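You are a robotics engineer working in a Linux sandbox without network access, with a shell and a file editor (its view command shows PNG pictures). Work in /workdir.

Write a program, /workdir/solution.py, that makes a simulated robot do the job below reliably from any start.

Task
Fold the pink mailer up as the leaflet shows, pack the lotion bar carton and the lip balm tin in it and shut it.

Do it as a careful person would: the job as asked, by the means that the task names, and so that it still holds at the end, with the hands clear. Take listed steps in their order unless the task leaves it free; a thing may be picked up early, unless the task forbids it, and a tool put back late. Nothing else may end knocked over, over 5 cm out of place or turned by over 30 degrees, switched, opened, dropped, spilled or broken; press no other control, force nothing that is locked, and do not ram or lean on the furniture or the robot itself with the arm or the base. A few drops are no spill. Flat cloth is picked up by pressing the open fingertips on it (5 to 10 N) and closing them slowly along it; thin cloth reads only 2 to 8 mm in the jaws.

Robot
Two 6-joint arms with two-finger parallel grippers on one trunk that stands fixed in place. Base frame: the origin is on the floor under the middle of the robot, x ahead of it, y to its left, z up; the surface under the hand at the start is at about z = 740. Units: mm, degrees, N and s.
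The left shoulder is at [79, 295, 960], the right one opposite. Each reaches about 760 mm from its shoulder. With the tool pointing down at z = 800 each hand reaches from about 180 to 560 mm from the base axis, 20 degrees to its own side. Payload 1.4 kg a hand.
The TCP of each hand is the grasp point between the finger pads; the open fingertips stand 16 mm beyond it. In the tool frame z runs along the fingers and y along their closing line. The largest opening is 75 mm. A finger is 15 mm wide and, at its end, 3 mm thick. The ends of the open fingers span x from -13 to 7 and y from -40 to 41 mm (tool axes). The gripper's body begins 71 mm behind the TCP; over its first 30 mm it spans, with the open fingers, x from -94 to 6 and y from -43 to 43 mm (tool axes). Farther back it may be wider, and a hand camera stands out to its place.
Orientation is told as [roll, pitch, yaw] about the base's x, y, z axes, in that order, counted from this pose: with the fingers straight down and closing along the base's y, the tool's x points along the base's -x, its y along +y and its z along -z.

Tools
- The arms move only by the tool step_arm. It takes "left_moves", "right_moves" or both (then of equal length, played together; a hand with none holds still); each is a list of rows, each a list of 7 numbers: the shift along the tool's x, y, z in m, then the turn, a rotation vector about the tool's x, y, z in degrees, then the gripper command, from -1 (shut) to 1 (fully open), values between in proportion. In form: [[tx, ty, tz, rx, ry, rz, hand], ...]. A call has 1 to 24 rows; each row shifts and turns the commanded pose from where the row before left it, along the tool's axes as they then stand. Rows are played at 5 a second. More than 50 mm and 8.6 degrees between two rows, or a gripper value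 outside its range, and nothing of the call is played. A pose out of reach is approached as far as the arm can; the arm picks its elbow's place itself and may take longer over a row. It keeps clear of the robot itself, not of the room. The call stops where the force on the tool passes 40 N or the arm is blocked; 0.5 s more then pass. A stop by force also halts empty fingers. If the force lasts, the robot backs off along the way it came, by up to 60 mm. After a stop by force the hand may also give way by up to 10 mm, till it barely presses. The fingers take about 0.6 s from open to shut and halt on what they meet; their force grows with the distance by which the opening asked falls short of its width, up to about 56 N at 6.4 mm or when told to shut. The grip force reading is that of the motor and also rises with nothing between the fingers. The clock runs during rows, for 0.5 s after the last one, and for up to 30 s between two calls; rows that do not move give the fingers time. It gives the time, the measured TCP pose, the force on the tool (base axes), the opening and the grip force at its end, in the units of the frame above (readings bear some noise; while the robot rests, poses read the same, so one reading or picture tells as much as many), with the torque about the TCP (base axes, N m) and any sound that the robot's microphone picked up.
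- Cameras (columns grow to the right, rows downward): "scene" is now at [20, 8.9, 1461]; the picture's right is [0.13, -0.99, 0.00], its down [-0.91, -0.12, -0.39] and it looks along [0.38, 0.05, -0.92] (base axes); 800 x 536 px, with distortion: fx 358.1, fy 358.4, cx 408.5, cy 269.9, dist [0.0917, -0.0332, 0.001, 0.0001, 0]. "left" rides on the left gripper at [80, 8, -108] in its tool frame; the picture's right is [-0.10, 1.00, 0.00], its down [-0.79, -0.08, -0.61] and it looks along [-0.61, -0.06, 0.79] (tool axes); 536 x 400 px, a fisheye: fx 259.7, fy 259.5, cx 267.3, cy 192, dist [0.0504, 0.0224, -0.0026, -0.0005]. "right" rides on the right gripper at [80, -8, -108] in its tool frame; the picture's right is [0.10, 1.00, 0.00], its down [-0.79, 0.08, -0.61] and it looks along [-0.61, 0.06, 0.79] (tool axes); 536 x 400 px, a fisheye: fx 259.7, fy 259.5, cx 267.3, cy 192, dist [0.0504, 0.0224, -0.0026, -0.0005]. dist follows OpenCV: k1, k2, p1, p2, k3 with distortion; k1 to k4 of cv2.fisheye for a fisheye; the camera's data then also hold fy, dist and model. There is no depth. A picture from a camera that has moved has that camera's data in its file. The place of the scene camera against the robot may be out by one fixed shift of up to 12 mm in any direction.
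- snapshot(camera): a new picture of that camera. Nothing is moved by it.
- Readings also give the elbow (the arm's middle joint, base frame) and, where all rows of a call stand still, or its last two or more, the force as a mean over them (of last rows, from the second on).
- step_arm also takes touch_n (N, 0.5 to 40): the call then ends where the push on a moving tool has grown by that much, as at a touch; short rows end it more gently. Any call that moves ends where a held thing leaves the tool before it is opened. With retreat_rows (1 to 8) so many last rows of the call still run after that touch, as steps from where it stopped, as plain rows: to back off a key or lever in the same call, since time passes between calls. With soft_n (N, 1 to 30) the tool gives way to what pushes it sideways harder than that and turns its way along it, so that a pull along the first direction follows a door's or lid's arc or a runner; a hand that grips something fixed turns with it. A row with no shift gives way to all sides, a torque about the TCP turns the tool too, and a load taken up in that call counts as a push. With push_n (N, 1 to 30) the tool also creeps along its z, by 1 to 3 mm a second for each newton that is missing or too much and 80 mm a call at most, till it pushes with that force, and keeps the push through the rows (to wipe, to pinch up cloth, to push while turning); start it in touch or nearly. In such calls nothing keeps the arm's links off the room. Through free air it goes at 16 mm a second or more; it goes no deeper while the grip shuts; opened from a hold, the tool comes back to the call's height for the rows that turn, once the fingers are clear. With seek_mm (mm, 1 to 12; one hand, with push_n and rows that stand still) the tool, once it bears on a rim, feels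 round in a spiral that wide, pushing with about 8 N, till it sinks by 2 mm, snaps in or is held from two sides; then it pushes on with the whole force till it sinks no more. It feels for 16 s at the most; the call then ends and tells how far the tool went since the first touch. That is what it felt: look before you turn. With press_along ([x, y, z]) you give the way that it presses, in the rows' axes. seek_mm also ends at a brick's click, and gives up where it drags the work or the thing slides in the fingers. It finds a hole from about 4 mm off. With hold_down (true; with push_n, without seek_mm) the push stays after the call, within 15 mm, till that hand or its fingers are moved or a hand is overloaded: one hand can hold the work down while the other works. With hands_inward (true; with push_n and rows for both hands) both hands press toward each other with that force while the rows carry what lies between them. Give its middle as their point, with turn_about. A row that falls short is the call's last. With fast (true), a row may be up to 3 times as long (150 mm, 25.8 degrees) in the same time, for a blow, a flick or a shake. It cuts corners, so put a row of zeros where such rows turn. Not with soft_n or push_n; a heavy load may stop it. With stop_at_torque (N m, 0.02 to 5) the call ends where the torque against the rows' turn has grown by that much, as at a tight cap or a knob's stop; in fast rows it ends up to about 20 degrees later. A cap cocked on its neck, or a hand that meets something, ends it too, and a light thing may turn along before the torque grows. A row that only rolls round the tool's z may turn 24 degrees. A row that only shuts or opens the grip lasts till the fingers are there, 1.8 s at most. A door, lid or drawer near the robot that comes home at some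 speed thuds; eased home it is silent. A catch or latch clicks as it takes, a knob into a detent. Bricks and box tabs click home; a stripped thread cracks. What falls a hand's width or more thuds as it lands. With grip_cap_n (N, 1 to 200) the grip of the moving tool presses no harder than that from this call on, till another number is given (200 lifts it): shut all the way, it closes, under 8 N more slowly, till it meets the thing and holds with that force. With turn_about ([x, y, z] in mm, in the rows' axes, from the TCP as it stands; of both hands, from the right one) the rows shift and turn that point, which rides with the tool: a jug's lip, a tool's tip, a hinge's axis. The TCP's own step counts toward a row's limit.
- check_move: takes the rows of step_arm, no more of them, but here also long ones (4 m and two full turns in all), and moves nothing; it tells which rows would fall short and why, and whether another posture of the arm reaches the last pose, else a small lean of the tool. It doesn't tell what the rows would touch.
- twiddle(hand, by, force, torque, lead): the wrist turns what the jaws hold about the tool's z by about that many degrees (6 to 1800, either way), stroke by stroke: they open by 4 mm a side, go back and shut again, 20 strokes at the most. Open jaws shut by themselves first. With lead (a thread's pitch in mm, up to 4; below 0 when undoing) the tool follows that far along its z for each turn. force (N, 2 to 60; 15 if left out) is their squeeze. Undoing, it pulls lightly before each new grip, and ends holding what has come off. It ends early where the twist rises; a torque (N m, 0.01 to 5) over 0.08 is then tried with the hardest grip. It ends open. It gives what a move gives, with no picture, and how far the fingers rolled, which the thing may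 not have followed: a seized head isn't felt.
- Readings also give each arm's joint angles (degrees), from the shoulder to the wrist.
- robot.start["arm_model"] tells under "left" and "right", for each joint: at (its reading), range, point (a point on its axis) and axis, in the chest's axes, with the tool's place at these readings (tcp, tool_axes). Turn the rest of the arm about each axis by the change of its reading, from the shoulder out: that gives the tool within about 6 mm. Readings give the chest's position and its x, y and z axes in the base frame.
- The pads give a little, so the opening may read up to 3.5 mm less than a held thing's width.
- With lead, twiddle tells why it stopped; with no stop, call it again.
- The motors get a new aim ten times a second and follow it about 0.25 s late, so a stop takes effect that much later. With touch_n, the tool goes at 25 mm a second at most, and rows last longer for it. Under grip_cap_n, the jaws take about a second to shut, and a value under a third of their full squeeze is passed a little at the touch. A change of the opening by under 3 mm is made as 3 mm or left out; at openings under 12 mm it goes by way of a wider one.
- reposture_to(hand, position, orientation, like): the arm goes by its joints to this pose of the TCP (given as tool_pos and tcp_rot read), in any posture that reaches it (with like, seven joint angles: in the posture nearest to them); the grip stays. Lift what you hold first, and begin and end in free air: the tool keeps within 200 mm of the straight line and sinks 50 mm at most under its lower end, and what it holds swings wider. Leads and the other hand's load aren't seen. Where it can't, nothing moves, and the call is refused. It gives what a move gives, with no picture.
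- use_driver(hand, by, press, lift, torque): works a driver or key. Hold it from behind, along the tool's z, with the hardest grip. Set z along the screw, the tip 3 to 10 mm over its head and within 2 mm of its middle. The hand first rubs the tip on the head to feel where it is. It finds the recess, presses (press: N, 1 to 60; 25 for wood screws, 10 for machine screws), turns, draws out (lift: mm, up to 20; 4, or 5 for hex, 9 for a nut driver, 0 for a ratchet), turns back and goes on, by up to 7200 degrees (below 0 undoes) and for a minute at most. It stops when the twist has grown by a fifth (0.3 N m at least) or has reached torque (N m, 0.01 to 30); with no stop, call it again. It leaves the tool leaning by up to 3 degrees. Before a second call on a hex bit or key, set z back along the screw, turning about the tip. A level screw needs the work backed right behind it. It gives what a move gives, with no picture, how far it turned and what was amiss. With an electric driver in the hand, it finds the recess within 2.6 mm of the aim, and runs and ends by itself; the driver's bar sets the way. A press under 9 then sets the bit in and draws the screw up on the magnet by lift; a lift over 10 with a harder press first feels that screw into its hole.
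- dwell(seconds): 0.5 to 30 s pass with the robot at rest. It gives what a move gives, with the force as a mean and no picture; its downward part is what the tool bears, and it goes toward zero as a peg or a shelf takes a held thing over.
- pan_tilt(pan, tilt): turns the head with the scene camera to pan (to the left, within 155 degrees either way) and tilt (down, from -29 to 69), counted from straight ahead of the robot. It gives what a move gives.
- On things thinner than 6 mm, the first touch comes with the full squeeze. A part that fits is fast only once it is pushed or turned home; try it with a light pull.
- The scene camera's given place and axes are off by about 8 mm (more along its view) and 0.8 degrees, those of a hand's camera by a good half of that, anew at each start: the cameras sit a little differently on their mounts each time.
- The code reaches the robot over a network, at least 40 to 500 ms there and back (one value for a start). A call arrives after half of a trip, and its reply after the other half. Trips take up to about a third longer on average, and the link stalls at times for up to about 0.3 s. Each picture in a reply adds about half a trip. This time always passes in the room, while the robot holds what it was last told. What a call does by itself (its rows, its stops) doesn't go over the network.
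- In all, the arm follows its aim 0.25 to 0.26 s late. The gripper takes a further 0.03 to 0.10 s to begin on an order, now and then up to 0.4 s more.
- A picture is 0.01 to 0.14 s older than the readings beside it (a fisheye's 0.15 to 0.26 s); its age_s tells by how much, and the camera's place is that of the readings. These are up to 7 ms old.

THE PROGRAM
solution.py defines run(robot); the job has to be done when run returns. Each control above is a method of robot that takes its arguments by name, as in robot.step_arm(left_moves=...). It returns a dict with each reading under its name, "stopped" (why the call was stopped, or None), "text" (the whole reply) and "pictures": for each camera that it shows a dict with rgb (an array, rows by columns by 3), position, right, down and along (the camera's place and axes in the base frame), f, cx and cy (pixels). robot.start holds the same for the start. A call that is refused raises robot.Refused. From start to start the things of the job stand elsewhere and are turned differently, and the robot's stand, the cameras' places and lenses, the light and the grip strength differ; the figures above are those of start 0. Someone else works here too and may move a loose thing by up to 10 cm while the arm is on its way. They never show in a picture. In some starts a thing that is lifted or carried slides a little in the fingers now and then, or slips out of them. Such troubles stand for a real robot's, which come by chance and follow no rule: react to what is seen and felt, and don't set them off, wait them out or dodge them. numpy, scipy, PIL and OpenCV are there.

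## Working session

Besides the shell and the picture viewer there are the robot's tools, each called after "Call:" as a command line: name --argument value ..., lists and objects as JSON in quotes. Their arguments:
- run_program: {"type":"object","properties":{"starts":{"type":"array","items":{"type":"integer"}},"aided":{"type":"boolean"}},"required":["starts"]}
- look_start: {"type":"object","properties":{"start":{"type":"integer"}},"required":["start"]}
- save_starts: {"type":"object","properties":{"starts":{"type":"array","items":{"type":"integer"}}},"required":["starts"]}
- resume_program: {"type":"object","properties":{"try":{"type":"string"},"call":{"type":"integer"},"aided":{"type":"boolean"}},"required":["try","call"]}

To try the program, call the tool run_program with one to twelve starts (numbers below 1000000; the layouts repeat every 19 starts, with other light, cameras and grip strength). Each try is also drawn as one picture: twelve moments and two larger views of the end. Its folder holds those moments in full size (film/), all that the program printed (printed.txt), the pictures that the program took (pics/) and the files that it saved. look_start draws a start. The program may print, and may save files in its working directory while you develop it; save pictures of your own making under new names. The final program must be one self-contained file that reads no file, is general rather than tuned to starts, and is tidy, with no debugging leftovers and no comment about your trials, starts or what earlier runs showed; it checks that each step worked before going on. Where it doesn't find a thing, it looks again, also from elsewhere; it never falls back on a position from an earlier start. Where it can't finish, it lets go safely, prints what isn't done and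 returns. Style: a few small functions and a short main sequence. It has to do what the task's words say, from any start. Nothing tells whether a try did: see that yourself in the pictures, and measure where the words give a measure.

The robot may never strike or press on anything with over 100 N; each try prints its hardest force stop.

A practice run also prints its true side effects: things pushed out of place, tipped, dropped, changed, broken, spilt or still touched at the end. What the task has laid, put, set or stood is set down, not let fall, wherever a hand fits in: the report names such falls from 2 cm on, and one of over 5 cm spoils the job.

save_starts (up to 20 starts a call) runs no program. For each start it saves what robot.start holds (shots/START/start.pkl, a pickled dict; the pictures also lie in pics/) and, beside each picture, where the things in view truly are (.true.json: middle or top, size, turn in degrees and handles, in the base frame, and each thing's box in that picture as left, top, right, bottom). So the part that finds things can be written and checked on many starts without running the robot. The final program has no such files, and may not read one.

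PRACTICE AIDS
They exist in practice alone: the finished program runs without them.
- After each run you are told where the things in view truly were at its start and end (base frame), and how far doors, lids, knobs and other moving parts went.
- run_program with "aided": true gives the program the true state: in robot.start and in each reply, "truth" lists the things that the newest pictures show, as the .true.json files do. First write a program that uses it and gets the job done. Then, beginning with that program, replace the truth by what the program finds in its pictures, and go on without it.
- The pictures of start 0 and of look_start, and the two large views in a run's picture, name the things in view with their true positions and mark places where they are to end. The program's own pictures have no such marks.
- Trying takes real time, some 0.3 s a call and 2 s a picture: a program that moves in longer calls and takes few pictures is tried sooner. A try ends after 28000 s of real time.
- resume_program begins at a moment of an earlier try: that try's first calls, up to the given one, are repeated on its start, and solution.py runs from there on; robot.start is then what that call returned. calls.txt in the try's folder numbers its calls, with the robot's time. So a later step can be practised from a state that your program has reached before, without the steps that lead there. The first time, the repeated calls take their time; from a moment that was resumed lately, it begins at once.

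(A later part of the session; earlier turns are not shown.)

Call:
run_program --starts '[19,23,26,27,28,34]' --aided true

```text
start 19: the program ran to its end; ended at 437 s after 268 calls; force stops 0; side effects: mailer front is still touched; picture: runs/078_start19/film.png
truly, at the start (base frame, mm): pink mailer middle [286.0, 73.0, 741.0], turned -77.0 degrees; lotion bar carton middle [354.0, 320.0, 749.0], turned -67.0 degrees; pink mailer inside top [290.0, 74.0, 743.0], turned -77.0 degrees; lip balm tin middle [362.0, -288.0, 748.0], turned -95.0 degrees; pink mailer right wall top middle [321.0, -76.0, 741.0], turned to -0.0 degrees (shut 90.0, open 0.0); pink mailer right outer wall middle [313.0, -43.0, 741.0], turned to -0.0 degrees (shut 90.0, open 0.0); pink mailer right inner wall middle [328.0, -108.0, 741.0], turned to -0.0 degrees (shut 90.0, open 0.0); pink mailer left back ear middle [340.0, 196.0, 741.0], turned to 0.0 degrees (shut 90.0, open 0.0); pink mailer left lid wing middle [422.0, 206.0, 741.0], turned to 0.0 degrees (shut 90.0, open 0.0); pink mailer right back ear middle [389.0, -14.0, 741.0], turned to 0.0 degrees (shut 90.0, open 0.0); pink mailer right front ear middle [232.0, -50.0, 741.0], turned to -0.0 degrees (shut 90.0, open 0.0); pink mailer left wall top middle [251.0, 222.0, 741.0], turned to -0.0 degrees (shut 90.0, open 0.0); pink mailer left outer wall middle [259.0, 189.0, 741.0], turned to -0.0 degrees (shut 90.0, open 0.0); pink mailer left inner wall middle [244.0, 254.0, 741.0], turned to -0.0 degrees (shut 90.0, open 0.0); pink mailer lid middle [444.0, 110.0, 741.0], turned to -0.0 degrees (shut 90.0, open 0.0); pink mailer back wall middle [366.0, 91.0, 741.0], turned to -0.0 degrees (shut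 90.0, open 0.0)
truly, at the end (base frame, mm): pink mailer middle [432.0, 0.0, 742.0], turned -91.0 degrees; lotion bar carton middle [384.0, 380.0, 749.0], turned 1.0 degrees; pink mailer inside top [436.0, 0.0, 743.0], turned -91.0 degrees; pink mailer right front ear middle [400.0, -84.0, 771.0], turned to 90.5 degrees (shut 90.0, open 0.0); pink mailer left inner wall middle [435.0, 95.0, 802.0], turned to 63.3 degrees (shut 90.0, open 0.0); pink mailer left wall top middle [436.0, 125.0, 793.0], turned to 53.7 degrees (shut 90.0, open 0.0); pink mailer front wall middle [380.0, 2.0, 772.0], turned to 87.6 degrees (shut 90.0, open 0.0); pink mailer left front ear middle [404.0, 87.0, 771.0], turned to 88.6 degrees (shut 90.0, open 0.0); pink mailer left lid wing middle [499.0, 98.0, 851.0], turned to -0.9 degrees (shut 90.0, open 0.0); pink mailer left outer wall middle [435.0, 108.0, 766.0], turned to 51.7 degrees (shut 90.0, open 0.0); pink mailer left back ear middle [464.0, 85.0, 771.0], turned to 89.2 degrees (shut 90.0, open 0.0); pink mailer right back ear middle [460.0, -85.0, 771.0], turned to 90.9 degrees (shut 90.0, open 0.0); pink mailer right outer wall middle [430.0, -119.0, 742.0], turned to 0.8 degrees (shut 90.0, open 0.0); pink mailer right wall top middle [429.0, -152.0, 743.0], turned to 1.2 degrees (shut 90.0, open 0.0); pink mailer lid middle [496.0, -1.0, 851.0], turned to -13.3 degrees (shut 90.0, open 0.0); pink mailer back wall middle [484.0, -1.0, 772.0], turned to 89.5 degrees (shut 90.0, open 0.0)
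truly, parts that move: pink mailer right wall top turns from 90 (shut) to 0 (open) degrees: -0 at the start, -0 to 1.2 on the way, 1.2 at the end; pink mailer right outer wall turns from 90 (shut) to 0 (open) degrees: -0 at the start, -0 to 4.5 on the way, 0.8 at the end; pink mailer right inner wall turns from 90 (shut) to 0 (open) degrees: -0 at the start, -0 to 0.9 on the way, 0.9 at the end; pink mailer left back ear turns from 90 (shut) to 0 (open) degrees: 0 at the start, -54.3 to 172 on the way, 89.2 at the end; pink mailer left lid wing turns from 90 (shut) to 0 (open) degrees: 0 at the start, -1 to 9.8 on the way, -0.9 at the end; pink mailer right back ear turns from 90 (shut) to 0 (open) degrees: 0 at the start, -54.3 to 172 on the way, 90.9 at the end; pink mailer right front ear turns from 90 (shut) to 0 (open) degrees: -0 at the start, -23.7 to 172 on the way, 90.5 at the end; pink mailer left wall top turns from 90 (shut) to 0 (open) degrees: -0 at the start, -0.6 to 97.6 on the way, 53.7 at the end

start 23: the program ran to its end; ended at 561 s after 306 calls; force stops 0; side effects: mailer front is still touched; mailer right inner is still touched; picture: runs/078_start23/film.png
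truly, at the start (base frame, mm): pink mailer middle [407.0, 9.0, 741.0], turned -100.0 degrees; lotion bar carton middle [462.0, 334.0, 749.0], turned -61.0 degrees; pink mailer inside top [411.0, 8.0, 743.0], turned -100.0 degrees; lip balm tin middle [483.0, -285.0, 748.0], turned -87.0 degrees; pink mailer right front ear middle [309.0, -83.0, 741.0], turned to -0.0 degrees (shut 90.0, open 0.0); pink mailer right outer wall middle [386.0, -108.0, 741.0], turned to -0.0 degrees (shut 90.0, open 0.0); pink mailer right wall top middle [380.0, -141.0, 741.0], turned to -0.0 degrees (shut 90.0, open 0.0); pink mailer right inner wall middle [375.0, -174.0, 741.0], turned to -0.0 degrees (shut 90.0, open 0.0); pink mailer front wall middle [327.0, 23.0, 741.0], turned to 0.0 degrees (shut 90.0, open 0.0); pink mailer right back ear middle [468.0, -111.0, 741.0], turned to 0.0 degrees (shut 90.0, open 0.0); pink mailer back wall middle [488.0, -5.0, 741.0], turned to -0.0 degrees (shut 90.0, open 0.0); pink mailer left front ear middle [346.0, 129.0, 741.0], turned to -0.0 degrees (shut 90.0, open 0.0); pink mailer right lid wing middle [550.0, -117.0, 741.0], turned to 0.0 degrees (shut 90.0, open 0.0); pink mailer left outer wall middle [428.0, 126.0, 741.0], turned to -0.0 degrees (shut 90.0, open 0.0); pink mailer lid middle [567.0, -19.0, 741.0], turned to -0.0 degrees (shut 90.0, open 0.0); pink mailer left back ear middle [505.0, 101.0, 741.0], turned to 0.0 degrees (shut 90.0, open 0.0)
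truly, at the end (base frame, mm): pink mailer middle [426.0, -2.0, 742.0], turned -91.0 degrees; lotion bar carton middle [462.0, 334.0, 749.0], turned -61.0 degrees; pink mailer inside top [430.0, -2.0, 743.0], turned -91.0 degrees; lip balm tin middle [466.0, -313.0, 748.0], turned -86.0 degrees; pink mailer right inner wall middle [424.0, -109.0, 821.0], turned to 7.9 degrees (shut 90.0, open 0.0); pink mailer left inner wall middle [428.0, 80.0, 773.0], turned to 91.0 degrees (shut 90.0, open 0.0); pink mailer left outer wall middle [428.0, 87.0, 772.0], turned to 89.5 degrees (shut 90.0, open 0.0); pink mailer left wall top middle [427.0, 84.0, 803.0], turned to 88.4 degrees (shut 90.0, open 0.0); pink mailer right wall top middle [424.0, -126.0, 793.0], turned to 62.2 degrees (shut 90.0, open 0.0); pink mailer front wall middle [374.0, -1.0, 772.0], turned to 88.0 degrees (shut 90.0, open 0.0); pink mailer right front ear middle [395.0, -87.0, 771.0], turned to 86.8 degrees (shut 90.0, open 0.0); pink mailer right outer wall middle [424.0, -109.0, 766.0], turned to 51.7 degrees (shut 90.0, open 0.0); pink mailer right back ear middle [454.0, -89.0, 772.0], turned to 85.8 degrees (shut 90.0, open 0.0); pink mailer right lid wing middle [495.0, -102.0, 850.0], turned to -1.0 degrees (shut 90.0, open 0.0); pink mailer lid middle [496.0, -3.0, 850.0], turned to -18.1 degrees (shut 90.0, open 0.0); pink mailer back wall middle [479.0, -2.0, 773.0], turned to 88.2 degrees (shut 90.0, open 0.0)
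truly, parts that move: pink mailer right front ear turns from 90 (shut) to 0 (open) degrees: -0 at the start, -19.1 to 170 on the way, 86.8 at the end; pink mailer right outer wall turns from 90 (shut) to 0 (open) degrees: -0 at the start, -0 to 87.4 on the way, 51.7 at the end; pink mailer right wall top turns from 90 (shut) to 0 (open) degrees: -0 at the start, -0.6 to 96.4 on the way, 62.2 at the end; pink mailer right inner wall turns from 90 (shut) to 0 (open) degrees: -0 at the start, -0 to 19.1 on the way, 7.9 at the end; pink mailer front wall turns from 90 (shut) to 0 (open) degrees: 0 at the start, 0 to 145.4 on the way, 88 at the end; pink mailer right back ear turns from 90 (shut) to 0 (open) degrees: 0 at the start, -46.1 to 166.7 on the way, 85.8 at the end; pink mailer back wall turns from 90 (shut) to 0 (open) degrees: -0 at the start, -0 to 153.4 on the way, 88.2 at the end; pink mailer left front ear turns from 90 (shut) to 0 (open) degrees: -0 at the start, -19.1 to 172 on the way, 89.4 at the end

start 26: the program ran to its end; ended at 456 s after 262 calls; force stops 0; side effects: mailer front is still touched; mailer left inner is still touched; picture: runs/078_start26/film.png
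truly, at the start (base frame, mm): pink mailer middle [451.0, -112.0, 741.0], turned -119.0 degrees; lotion bar carton middle [564.0, 212.0, 749.0], turned -99.0 degrees; pink mailer inside top [454.0, -114.0, 743.0], turned -119.0 degrees; lip balm tin middle [575.0, -368.0, 748.0], turned -84.0 degrees; pink mailer right inner wall middle [360.0, -274.0, 741.0], turned to -0.0 degrees (shut 90.0, open 0.0); pink mailer right wall top middle [376.0, -245.0, 741.0], turned to -0.0 degrees (shut 90.0, open 0.0); pink mailer right outer wall middle [393.0, -216.0, 741.0], turned to -0.0 degrees (shut 90.0, open 0.0); pink mailer right front ear middle [328.0, -167.0, 741.0], turned to -0.0 degrees (shut 90.0, open 0.0); pink mailer right back ear middle [469.0, -245.0, 741.0], turned to 0.0 degrees (shut 90.0, open 0.0)
truly, at the end (base frame, mm): pink mailer middle [406.0, 5.0, 742.0], turned -96.0 degrees; lotion bar carton middle [500.0, 330.0, 749.0], turned 1.0 degrees; pink mailer inside top [410.0, 4.0, 743.0], turned -96.0 degrees; pink mailer right front ear middle [367.0, -77.0, 772.0], turned to 88.9 degrees (shut 90.0, open 0.0); pink mailer left inner wall middle [415.0, 89.0, 814.0], turned to 9.8 degrees (shut 90.0, open 0.0); pink mailer left wall top middle [418.0, 118.0, 798.0], turned to 78.6 degrees (shut 90.0, open 0.0); pink mailer front wall middle [353.0, 10.0, 772.0], turned to 86.1 degrees (shut 90.0, open 0.0); pink mailer left front ear middle [384.0, 93.0, 772.0], turned to 86.6 degrees (shut 90.0, open 0.0); pink mailer left outer wall middle [416.0, 107.0, 769.0], turned to 62.5 degrees (shut 90.0, open 0.0); pink mailer right outer wall middle [395.0, -114.0, 742.0], turned to 0.8 degrees (shut 90.0, open 0.0); pink mailer right back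 ear middle [433.0, -84.0, 774.0], turned to 88.6 degrees (shut 90.0, open 0.0); pink mailer right wall top middle [392.0, -148.0, 742.0], turned to 1.0 degrees (shut 90.0, open 0.0); pink mailer left lid wing middle [501.0, 95.0, 846.0], turned to 0.2 degrees (shut 90.0, open 0.0); pink mailer left back ear middle [484.0, 102.0, 768.0], turned to -28.2 degrees (shut 90.0, open 0.0); pink mailer back wall middle [464.0, -1.0, 772.0], turned to 79.1 degrees (shut 90.0, open 0.0); pink mailer right inner wall middle [388.0, -180.0, 744.0], turned to 0.8 degrees (shut 90.0, open 0.0)
truly, parts that move: pink mailer right inner wall turns from 90 (shut) to 0 (open) degrees: -0 at the start, -0 to 0.8 on the way, 0.8 at the end; pink mailer right wall top turns from 90 (shut) to 0 (open) degrees: -0 at the start, -0.5 to 1.1 on the way, 1 at the end; pink mailer right outer wall turns from 90 (shut) to 0 (open) degrees: -0 at the start, -0 to 3.9 on the way, 0.8 at the end; pink mailer right front ear turns from 90 (shut) to 0 (open) degrees: -0 at the start, -13.9 to 170.2 on the way, 88.9 at the end; pink mailer right back ear turns from 90 (shut) to 0 (open) degrees: 0 at the start, -52.2 to 171.6 on the way, 88.6 at the end; pink mailer right lid wing turns from 90 (shut) to 0 (open) degrees: 0 at the start, -1.2 to 9.3 on the way, -1.2 at the end; pink mailer back wall turns from 90 (shut) to 0 (open) degrees: -0 at the start, -0 to 155.6 on the way, 79.1 at the end; pink mailer front wall turns from 90 (shut) to 0 (open) degrees: 0 at the start, -0.1 to 143.3 on the way, 86.1 at the end

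start 27: the program ran to its end; ended at 729 s after 451 calls; force stops 0; side effects: none; picture: runs/078_start27/film.png
truly, at the start (base frame, mm): pink mailer middle [464.0, -68.0, 741.0], turned -63.0 degrees; lotion bar carton middle [591.0, 256.0, 749.0], turned -73.0 degrees; pink mailer inside top [467.0, -66.0, 743.0], turned -63.0 degrees; lip balm tin middle [595.0, -347.0, 748.0], turned -105.0 degrees; pink mailer right front ear middle [440.0, -200.0, 741.0], turned to -0.0 degrees (shut 90.0, open 0.0); pink mailer left inner wall middle [381.0, 98.0, 741.0], turned to -0.0 degrees (shut 90.0, open 0.0)
truly, at the end (base frame, mm): pink mailer right wall top middle [385.0, -75.0, 803.0], turned to 83.2 degrees (shut 90.0, open 0.0); pink mailer left wall top middle [402.0, 94.0, 803.0], turned to 81.7 degrees (shut 90.0, open 0.0); pink mailer right outer wall middle [385.0, -79.0, 772.0], turned to 89.6 degrees (shut 90.0, open 0.0); pink mailer left outer wall middle [403.0, 97.0, 772.0], turned to 89.6 degrees (shut 90.0, open 0.0); pink mailer right inner wall middle [385.0, -72.0, 774.0], turned to 96.1 degrees (shut 90.0, open 0.0); pink mailer left inner wall middle [402.0, 90.0, 774.0], turned to 97.6 degrees (shut 90.0, open 0.0); pink mailer lid middle [394.0, 9.0, 800.0], turned to 91.4 degrees (shut 90.0, open 0.0); pink mailer front wall middle [342.0, 15.0, 772.0], turned to 89.2 degrees (shut 90.0, open 0.0)
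truly, parts that move: pink mailer right front ear turns from 90 (shut) to 0 (open) degrees: -0 at the start, -20.7 to 171.7 on the way, 89.4 at the end; pink mailer left inner wall turns from 90 (shut) to 0 (open) degrees: -0 at the start, -0 to 109.7 on the way, 97.6 at the end; pink mailer left wall top turns from 90 (shut) to 0 (open) degrees: -0 at the start, -0.4 to 97.2 on the way, 81.7 at the end; pink mailer left outer wall turns from 90 (shut) to 0 (open) degrees: -0 at the start, -0 to 90.4 on the way, 89.6 at the end; pink mailer left back ear turns from 90 (shut) to 0 (open) degrees: 0 at the start, -44 to 171.3 on the way, 89.4 at the end; pink mailer right inner wall turns from 90 (shut) to 0 (open) degrees: -0 at the start, -0 to 107.4 on the way, 96.1 at the end; pink mailer right wall top turns from 90 (shut) to 0 (open) degrees: -0 at the start, -0 to 96.6 on the way, 83.2 at the end; pink mailer front wall turns from 90 (shut) to 0 (open) degrees: 0 at the start, 0 to 146.2 on the way, 89.2 at the end

start 28: the program ran to its end; ended at 851 s after 459 calls; force stops 0; side effects: none; picture: runs/078_start28/film.png
truly, at the start (base frame, mm): pink mailer middle [376.0, 88.0, 741.0], turned -115.0 degrees; lotion bar carton middle [458.0, 422.0, 749.0], turned -90.0 degrees; pink mailer inside top [380.0, 86.0, 743.0], turned -115.0 degrees; lip balm tin middle [448.0, -248.0, 748.0], turned -100.0 degrees; pink mailer right inner wall middle [298.0, -81.0, 741.0], turned to -0.0 degrees (shut 90.0, open 0.0); pink mailer right wall top middle [312.0, -51.0, 741.0], turned to -0.0 degrees (shut 90.0, open 0.0); pink mailer right outer wall middle [326.0, -20.0, 741.0], turned to -0.0 degrees (shut 90.0, open 0.0); pink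 mailer right back ear middle [404.0, -43.0, 741.0], turned to 0.0 degrees (shut 90.0, open 0.0); pink mailer right front ear middle [258.0, 24.0, 741.0], turned to -0.0 degrees (shut 90.0, open 0.0); pink mailer right lid wing middle [482.0, -71.0, 741.0], turned to 0.0 degrees (shut 90.0, open 0.0); pink mailer left front ear middle [348.0, 219.0, 741.0], turned to -0.0 degrees (shut 90.0, open 0.0); pink mailer back wall middle [451.0, 53.0, 741.0], turned to -0.0 degrees (shut 90.0, open 0.0); pink mailer front wall middle [302.0, 122.0, 741.0], turned to 0.0 degrees (shut 90.0, open 0.0); pink mailer left outer wall middle [426.0, 196.0, 741.0], turned to -0.0 degrees (shut 90.0, open 0.0); pink mailer left wall top middle [440.0, 227.0, 741.0], turned to -0.0 degrees (shut 90.0, open 0.0); pink mailer left inner wall middle [454.0, 256.0, 741.0], turned to -0.0 degrees (shut 90.0, open 0.0)
truly, at the end (base frame, mm): lip balm tin middle [405.0, -238.0, 748.0], turned -98.0 degrees; pink mailer right wall top middle [374.0, -84.0, 803.0], turned to 89.9 degrees (shut 90.0, open 0.0); pink mailer left wall top middle [386.0, 86.0, 803.0], turned to 82.6 degrees (shut 90.0, open 0.0); pink mailer right outer wall middle [374.0, -87.0, 772.0], turned to 89.5 degrees (shut 90.0, open 0.0); pink mailer left outer wall middle [386.0, 89.0, 772.0], turned to 89.6 degrees (shut 90.0, open 0.0); pink mailer right inner wall middle [374.0, -80.0, 773.0], turned to 89.5 degrees (shut 90.0, open 0.0); pink mailer left inner wall middle [385.0, 82.0, 774.0], turned to 96.7 degrees (shut 90.0, open 0.0); pink mailer lid middle [380.0, 1.0, 800.0], turned to 91.4 degrees (shut 90.0, open 0.0); pink mailer front wall middle [328.0, 4.0, 772.0], turned to 89.2 degrees (shut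 90.0, open 0.0); mailer leaflet middle [774.0, 27.0, 873.0], turned -101.0 degrees
truly, parts that move: pink mailer right inner wall turns from 90 (shut) to 0 (open) degrees: -0 at the start, -0 to 103.8 on the way, 89.5 at the end; pink mailer right wall top turns from 90 (shut) to 0 (open) degrees: -0 at the start, -0.5 to 97.5 on the way, 89.9 at the end; pink mailer right outer wall turns from 90 (shut) to 0 (open) degrees: -0 at the start, -0 to 90.4 on the way, 89.5 at the end; pink mailer right back ear turns from 90 (shut) to 0 (open) degrees: 0 at the start, -48 to 168.1 on the way, 89.4 at the end; pink mailer right front ear turns from 90 (shut) to 0 (open) degrees: -0 at the start, -20.6 to 171.9 on the way, 89.4 at the end; pink mailer right lid wing turns from 90 (shut) to 0 (open) degrees: 0 at the start, -0.9 to 172 on the way, 103.3 at the end; pink mailer left front ear turns from 90 (shut) to 0 (open) degrees: -0 at the start, -20.6 to 171.7 on the way, 89.8 at the end; pink mailer back wall turns from 90 (shut) to 0 (open) degrees: -0 at the start, -0 to 153.4 on the way, 91.2 at the end

start 34: the program ran to its end; ended at 462 s after 276 calls; force stops 0; side effects: mailer front is still touched; picture: runs/078_start34/film.png
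truly, at the start (base frame, mm): pink mailer middle [343.0, 109.0, 741.0], turned -117.0 degrees; lotion bar carton middle [438.0, 383.0, 749.0], turned -123.0 degrees; pink mailer inside top [346.0, 107.0, 743.0], turned -117.0 degrees; lip balm tin middle [441.0, -247.0, 748.0], turned -92.0 degrees; pink mailer left front ear middle [319.0, 241.0, 741.0], turned to -0.0 degrees (shut 90.0, open 0.0); pink mailer left inner wall middle [426.0, 275.0, 741.0], turned to -0.0 degrees (shut 90.0, open 0.0); pink mailer right inner wall middle [259.0, -57.0, 741.0], turned to -0.0 degrees (shut 90.0, open 0.0); pink mailer left wall top middle [412.0, 245.0, 741.0], turned to -0.0 degrees (shut 90.0, open 0.0); pink mailer left outer wall middle [396.0, 215.0, 741.0], turned to -0.0 degrees (shut 90.0, open 0.0); pink mailer right wall top middle [274.0, -28.0, 741.0], turned to -0.0 degrees (shut 90.0, open 0.0); pink mailer right lid wing middle [443.0, -53.0, 741.0], turned to 0.0 degrees (shut 90.0, open 0.0)
truly, at the end (base frame, mm): pink mailer middle [440.0, -18.0, 742.0], turned -94.0 degrees; pink mailer inside top [444.0, -18.0, 743.0], turned -94.0 degrees; lip balm tin middle [441.0, -324.0, 748.0], turned -91.0 degrees; pink mailer right front ear middle [405.0, -101.0, 772.0], turned to 87.9 degrees (shut 90.0, open 0.0); pink mailer left inner wall middle [447.0, 77.0, 802.0], turned to 64.8 degrees (shut 90.0, open 0.0); pink mailer front wall middle [388.0, -14.0, 772.0], turned to 87.5 degrees (shut 90.0, open 0.0); pink mailer left wall top middle [449.0, 107.0, 793.0], turned to 52.1 degrees (shut 90.0, open 0.0); pink mailer left front ear middle [416.0, 70.0, 772.0], turned to 88.3 degrees (shut 90.0, open 0.0); pink mailer left outer wall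 middle [448.0, 89.0, 766.0], turned to 51.8 degrees (shut 90.0, open 0.0); pink mailer left back ear middle [476.0, 66.0, 771.0], turned to 88.4 degrees (shut 90.0, open 0.0); pink mailer left lid wing middle [516.0, 77.0, 850.0], turned to 0.2 degrees (shut 90.0, open 0.0); pink mailer right back ear middle [465.0, -105.0, 771.0], turned to 87.7 degrees (shut 90.0, open 0.0); pink mailer right outer wall middle [433.0, -136.0, 742.0], turned to 0.9 degrees (shut 90.0, open 0.0); pink mailer right wall top middle [430.0, -170.0, 743.0], turned to 0.9 degrees (shut 90.0, open 0.0); pink mailer lid middle [510.0, -22.0, 850.0], turned to -15.4 degrees (shut 90.0, open 0.0); pink mailer back wall middle [493.0, -21.0, 772.0], turned to 87.6 degrees (shut 90.0, open 0.0)
truly, parts that move: pink mailer left front ear turns from 90 (shut) to 0 (open) degrees: -0 at the start, -19.8 to 170.3 on the way, 88.3 at the end; pink mailer left inner wall turns from 90 (shut) to 0 (open) degrees: -0 at the start, -0 to 111 on the way, 64.8 at the end; pink mailer right inner wall turns from 90 (shut) to 0 (open) degrees: -0 at the start, -0 to 0.7 on the way, 0.7 at the end; pink mailer left wall top turns from 90 (shut) to 0 (open) degrees: -0 at the start, -0 to 98.2 on the way, 52.1 at the end; pink mailer left outer wall turns from 90 (shut) to 0 (open) degrees: -0 at the start, -0 to 90.3 on the way, 51.8 at the end; pink mailer right wall top turns from 90 (shut) to 0 (open) degrees: -0 at the start, -0.5 to 0.9 on the way, 0.9 at the end; pink mailer right lid wing turns from 90 (shut) to 0 (open) degrees: 0 at the start, -0.3 to 9.8 on the way, -0.3 at the end; pink mailer front wall turns from 90 (shut) to 0 (open) degrees: 0 at the start, 0 to 145.7 on the way, 87.5 at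 the end
```

```bash
cd /workdir; ls; wc -l src/*.py dev/*.py; cat solution.py; cat src/a_geom.py src/b_arm.py
```

```text
dev
pics
runs
shots
solution.py
src
start0
   98 src/a_geom.py
  217 src/b_arm.py
   65 src/c2_box.py
  152 src/c_view.py
   83 src/d_cal.py
   68 src/e_fold.py
  163 src/f_walls.py
  136 src/g_sides.py
   68 src/h_pack.py
  121 src/i_lid.py
  104 src/m_main.py
   34 dev/bot0.py
   30 dev/cal0.py
   27 dev/exp_crease.py
   19 dev/fr0.py
   66 dev/kin.py
  135 dev/lib.py
   17 dev/pall.py
  119 dev/preview.py
   22 dev/reach.py
   14 dev/sheet.py
    9 dev/state.py
   24 dev/tips0.py
   39 dev/vis0.py
 1830 total
import sys; sys.path.insert(0,'/workdir/dev')
from lib import *
@quiet
def run(robot):
    body,M=fresh(robot); box=Mailer(M)
    for f in STEPS: f(body,box)
import re

import cv2
import numpy as np
from scipy.ndimage import map_coordinates
from scipy.optimize import least_squares
from scipy.spatial.transform import Rotation

inv, norm = np.linalg.inv, np.linalg.norm

# ---------------------------------------------------------------- geometry (mm, degrees)

TABLE = 740.0
SIDE = {"left": 1, "right": -1}
OTHER = {"left": "right", "right": "left"}
DOWN = np.diag([-1.0, 1.0, -1.0])
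TIP = np.array([2.0, 0.0, 16.0])  # middle of the fingers' ends in the tool frame
LIMITS = np.array([[-148, 173], [-88, 118], [2, 175], [-88, 88], [2, 178], [-118, 118.0]])


def rot(x=0.0, y=0.0, z=0.0):
    """Matrix of a rotation vector."""
    return cv2.Rodrigues(np.radians([float(x), float(y), float(z)]))[0]


def rotvec(R):
    return Rotation.from_matrix(R[:3, :3]).as_rotvec(degrees=True)


def pose(p=(0, 0, 0), R=np.eye(3)):
    T = np.eye(4)
    T[:3, :3], T[:3, 3] = R, p
    return T


def twist(x):
    return pose(x[:3], rot(*x[3:6]))


def apply(T, points):
    return np.asarray(points, float) @ T[:3, :3].T + T[:3, 3]


def between(A, B, t):
    turn = rot(*(t * rotvec(inv(A) @ B)))
    return pose(A[:3, 3] * (1 - t) + B[:3, 3] * t, A[:3, :3] @ turn)


def unit(v):
    return v / (norm(v, axis=-1, keepdims=True) + 1e-12)


def sin(a):
    return np.sin(np.radians(a))


def cos(a):
    return np.cos(np.radians(a))


def atan2(y, x):
    return np.degrees(np.arctan2(y, x))


def forward(side, q):
    """TCP pose of the ideal arm."""
    s = SIDE[side]
    yaw = rot(z=-s * q[0])
    pitch = rot(y=q[1] + q[2] + q[3] - 180)
    wrist = (rot(y=q[1]) @ [0, 0, 264] + rot(y=q[1] + q[2] - 90) @ [245, 0, 60]
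             + pitch @ [0, 0, -74] + [20, 0, 0])
    R = yaw @ pitch @ rot(x=s * (q[4] - 90)) @ rot(z=s * q[5]) @ DOWN
    return pose([60, 300 * s, 960] + yaw @ wrist + R @ [44, 0, 166.3], R)


def inverse(side, T):
    """Joint angles of the ideal arm; NaN where the pose is too far away."""
    s = SIDE[side]
    wrist = apply(T, [-44, 0, -166.3]) - [60, 300 * s, 960]
    yaw = atan2(wrist[1], wrist[0])
    R = rot(z=-yaw) @ T[:3, :3] @ DOWN
    pitch, roll = atan2(R[0, 2], R[2, 2]), atan2(-R[1, 2], np.hypot(R[1, 0], R[1, 1]))
    x, _, z = rot(z=-yaw) @ wrist - [20, 0, 0] - rot(y=pitch) @ [0, 0, -74]
    fore = np.hypot(245, 60)
    c = (x * x + z * z - 264 ** 2 - fore ** 2) / (2 * 264 * fore)
    if abs(c) > 1:
        return np.full(6, np.nan)
    bend = np.degrees(np.arccos(c))
    q2 = atan2(x, z) - atan2(fore * sin(bend), 264 + fore * c)
    q3 = bend + atan2(60, 245)
    return np.array([-s * yaw, q2, q3, pitch + 180 - q2 - q3, 90 + s * roll, s * atan2(R[1, 0], R[1, 1])])


def weight_torque(q):
    """Rough torque (N m) that the arm's own weight puts on each joint."""
    wrist = -1.2 * sin(q[1] + q[2] + q[3] - 180)
    elbow = 4.9 * sin(q[1] + q[2] - 13.8) + wrist
    return np.array([0, 8.3 * sin(q[1]) + elbow, elbow, wrist, 0, 0])


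# ---------------------------------------------------------------- arms

class Failed(Exception):
    """A step could not be done."""


class Arm:
    """One arm: what it was told, what it reads, and how its true pose differs from that."""

    STIFFNESS = np.radians([80, 80, 80, 10, 10, 10])  # N m per degree
    # errors: 4 joint offsets, 6 of the base, 6 of the camera's mount, 3 of flex, 2 of backlash, 1 of roll
    USUAL = np.r_[np.zeros(16), 0.05, 0.0, 0.4, 0.18, 0.05, 0]
    SPREAD = np.r_[1, 1, 4, 4, 10, 10, 8, 1, 1, 2, 4, 4, 4, 0.5, 0.5, 0.5, 0.04, 0.05, 0.3, 0.1, 0.05, 3]

    def __init__(self, side, start):
        self.side = side
        self.errors = self.USUAL.copy()
        self.drag = np.ones(6)    # friction of each joint, against the usual
        self.droop = np.zeros(6)  # where each joint rests, against its command
        self.way = np.zeros(6)    # the way each joint last went, -1 to 1
        self.force = np.zeros(6)
        self.opening = 75.0
        self.read(start)
        self.sent = self.reading
        self.mount = inv(self.reading) @ camera_pose(start["pictures"][side])
        self.goal = self.where()

    def read(self, reply):
        R = Rotation.from_euler("xyz", reply[self.side + "_tcp_rot"], degrees=True).as_matrix()
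        self.reading = pose(reply[self.side + "_tool_pos"], R @ DOWN)
        self.q = inverse(self.side, self.reading)
        self.width = reply[self.side + "_grip_width"]

    def base(self, errors):
        foot = pose([60, 300 * SIDE[self.side], 960])
        return foot @ twist(errors[4:10]) @ inv(foot)

    @staticmethod
    def joint_error(errors, q, way):
        return (np.r_[0, errors[:4], 0] + np.r_[0, errors[16:19], 0, 0] * weight_torque(q)
                - np.r_[errors[19:21], 0, 0, 0, 0] * way + np.r_[0, 0, 0, 0, 0, errors[21]])

    def true_tool(self, q, way, errors):
        return self.base(errors) @ forward(self.side, q + self.joint_error(errors, q, way))

    def loaded_way(self):
        return np.tanh(5 * (inverse(self.side, self.sent) - self.q))

    def where(self):
        """True pose of the fingers' ends."""
        lag = inverse(self.side, self.sent) + self.droop - self.q
        friction = self.drag * self.usual_friction(self.q)
        flex = 0.085 * (lag - np.clip(lag, -friction, friction))
        return self.true_tool(self.q - flex, self.loaded_way(), self.errors) @ pose(TIP)

    def camera(self):
        return self.where() @ pose(-TIP) @ self.mount @ twist(self.errors[10:16])

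    def joints_for(self, tip):
        """Readings at which the fingers' ends are truly at this pose, backlash aside."""
        q = inverse(self.side, inv(self.base(self.errors)) @ tip @ pose(-TIP))
        return q - self.joint_error(self.errors, q, np.zeros(6))

    def ease(self, tip):
        """How far the joints are from their ends at this pose."""
        q = self.joints_for(tip)
        return np.nan_to_num(np.r_[q - LIMITS[:, 0], LIMITS[:, 1] - q, q[2] - 18].min(), nan=-90)

    def lag(self):
        """From where the fingers' ends are to where they should be."""
        return (self.goal - self.where())[:3, 3]

    @staticmethod
    def usual_friction(q):
        return np.array([0.27, 0.15, 0.25, 0.55, 0.7, 0.52]) + [0, 0.125, 0.13, 0.35, 0, 0] * abs(weight_torque(q))

    def give(self, q, force):
        """Joint offsets that make the soft joints press with this force and torque at the fingers' ends."""
        if not np.any(force):
            return np.zeros(6)
        here = forward(self.side, q) @ pose(TIP)
        moved = [forward(self.side, q + d) @ pose(TIP) for d in np.eye(6) * 0.1]
        levers = np.array([np.r_[(T - here)[:3, 3], np.radians(rotvec(T @ inv(here)))] for T in moved])
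        return levers @ force / np.radians(100) / self.STIFFNESS

    def row(self, tip, force, opening, trim=0):
        """The row that takes the fingers' ends to a true pose, friction allowed for."""
        q = self.joints_for(tip)
        if self.ease(tip) < 0:
            raise Failed("a pose is out of the %s arm's reach" % self.side)
        self.way = np.clip(self.way + (q - self.joints_for(self.goal)) / 0.12, -1, 1)
        lead = 0.92 * self.drag * self.usual_friction(q) + np.r_[self.errors[19:21], 0, 0, 0, 0]
        aim = q + lead * self.way - self.droop + self.give(q, force) + trim
        self.goal, self.force, self.opening = tip, force, opening
        return forward(self.side, np.clip(aim, LIMITS[:, 0] + 0.5, LIMITS[:, 1] - 0.5))


class Body:
    """Both arms and the cameras."""

    def __init__(self, robot):
        self.robot = robot
        self.arms = {side: Arm(side, robot.start) for side in SIDE}
        self.head = np.eye(4)  # error of the scene camera's given pose
        self.sounds = ""

    def __getitem__(self, side):
        return self.arms[side]

    def take(self, reply):
        for arm in self.arms.values():
            arm.read(reply)
        self.reply = reply
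        self.sounds += " ".join(line for line in reply["text"].splitlines() if "click" in line)

    def reposture(self, side, tool):
        """Go to a TCP pose by the joints; afterwards the commanded pose is known exactly."""
        angles = Rotation.from_matrix(tool[:3, :3] @ DOWN).as_euler("xyz", degrees=True)
        self.take(self.robot.reposture_to(hand=side, position=tool[:3, 3].tolist(), orientation=angles.tolist()))
        arm = self[side]
        arm.sent, arm.force = tool, np.zeros(6)
        arm.way, arm.goal = arm.loaded_way(), arm.where()

    def play(self, aims, **options):
        """Send commanded poses: a list of {side: (pose, opening)}."""
        while aims:
            rows, owners = {side: [] for side in aims[0]}, []
            while len(owners) < 24 and sum(owners) < len(aims):
                aim = aims[sum(owners)]
                steps = {side: inv(self[side].sent) @ T for side, (T, _) in aim.items()}
                parts = 1 + int(max(max(norm(D[:3, 3]) / 48, norm(rotvec(D)) / 8.3) for D in steps.values()))
                for side, whole in steps.items():
                    D = between(np.eye(4), whole, 1 / parts)
                    rows[side].append(np.r_[D[:3, 3] / 1000, rotvec(D), min(aim[side][1] / 37.5 - 1, 1)].tolist())
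                    self[side].sent = self[side].sent @ D
                owners.append(parts == 1)
            self.take(self.robot.step_arm(**{side + "_moves": r for side, r in rows.items()}, **options))
            stop = self.reply["stopped"] or ("a row fell short" if "short" in self.reply["text"] else None)
            if stop:
                log("  STOP", stop)  # DEV
                aims = self.resume(stop, aims, owners)
            else:
                aims = aims[sum(owners):]

    def resume(self, stop, aims, owners):
        """A stop takes the pressure off both hands. Gives the aims that are left, if card only slid from the jaws."""
        before = {side: (arm.sent, arm.opening) for side, arm in self.arms.items()}
        for arm in self.arms.values():
            arm.sent = arm.reading
        if "left the tool" not in stop:
            for arm in self.arms.values():
                arm.goal, arm.force = arm.where(), np.zeros(6)
            raise Failed("a move ended early: %s" % stop)
        done = sum(owners[:int(re.search(r"row (\d+)", stop)[1]) - 1])
        aims = [{**before, **aim} for aim in aims[done:]]
        return [{side: (between(self[side].sent, T, t), opening) for side, (T, opening) in aims[0].items()}
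                for t in (0.25, 0.5, 0.75)] + aims

    def move(self, speed=25, rest=1, **paths):
        """Lead the hands through their lists of waypoints together, at so many mm a row."""
        paths = {side: p if isinstance(p, list) else [p] for side, p in paths.items()}
        aims = []
        for k in range(max(map(len, paths.values()))):
            legs = {}
            for side, path in paths.items():
                arm, to = self[side], path[min(k, len(path) - 1)]
                legs[side] = Way(arm.goal, arm.opening, arm.force), to
            count = int(np.ceil(max(a.rows_to(b, speed) for a, b in legs.values())))
            for t in np.arange(1, count + 1) / count:
                points = {side: a.toward(b, t) for side, (a, b) in legs.items()}
                aims.append({side: (self[side].row(p.tip, p.force, p.opening), p.opening) for side, p in points.items()})
        self.play(aims + aims[-1:] * rest)

    def cap_grip(self, side, force):
        """Set the most force that a hand squeezes with."""
        self.play([{side: (self[side].sent, self[side].opening)}], grip_cap_n=force)

    def settle(self, *sides, within=0.7, tries=4):
        """Work off what friction leaves between the goal and the readings (in free air)."""
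        trims = {side: np.zeros(6) for side in sides}
        for _ in range(tries):
            aim = {}
            for side in sides:
                arm = self[side]
                if norm((arm.where() - arm.goal)[:3, 3]) > within:
                    miss = arm.joints_for(arm.goal) - arm.joints_for(arm.where())
                    off = abs(miss) > [0.05, 0.05, 0.06, 0.1, 0.12, 0.3]
                    back = off & (miss * arm.way <= 0)
                    trims[side] = np.where(back, 0, trims[side] + off * (abs(arm.way) == 1) * np.clip(miss, -1, 1))
                    arm.way = np.where(off, np.sign(miss), arm.way)
                    aim[side] = arm.row(arm.goal, arm.force, arm.opening, trims[side]), arm.opening
            if not aim:
                return
            self.play([aim] * 2)

    def look(self, camera):
        data = self.robot.snapshot(camera=camera)["pictures"][camera]
        return View(data, camera_pose(data) @ self.head if camera == "scene" else self[camera].camera())


class Way:
    """A waypoint: true pose of the fingers' ends, their opening, and the force (N, then N mm) that they press with."""

    def __init__(self, tip, opening=None, force=(0, 0, 0)):
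        self.tip, self.opening, self.force = tip, opening, np.r_[force, np.zeros(6 - len(force))]

    def rows_to(self, other, speed):
        D = inv(self.tip) @ other.tip
        gap = 0 if other.opening is None else abs(other.opening - self.opening)
        return max(1, norm(D[:3, 3]) / speed, norm(rotvec(D)) / min(7, 1 + speed / 2),
                   norm((other.force - self.force)[:3]) / 3, gap / 25)

    def toward(self, other, t):
        opening = self.opening if other.opening is None else self.opening + t * (other.opening - self.opening)
        return Way(between(self.tip, other.tip, t), opening, self.force + t * (other.force - self.force))
```

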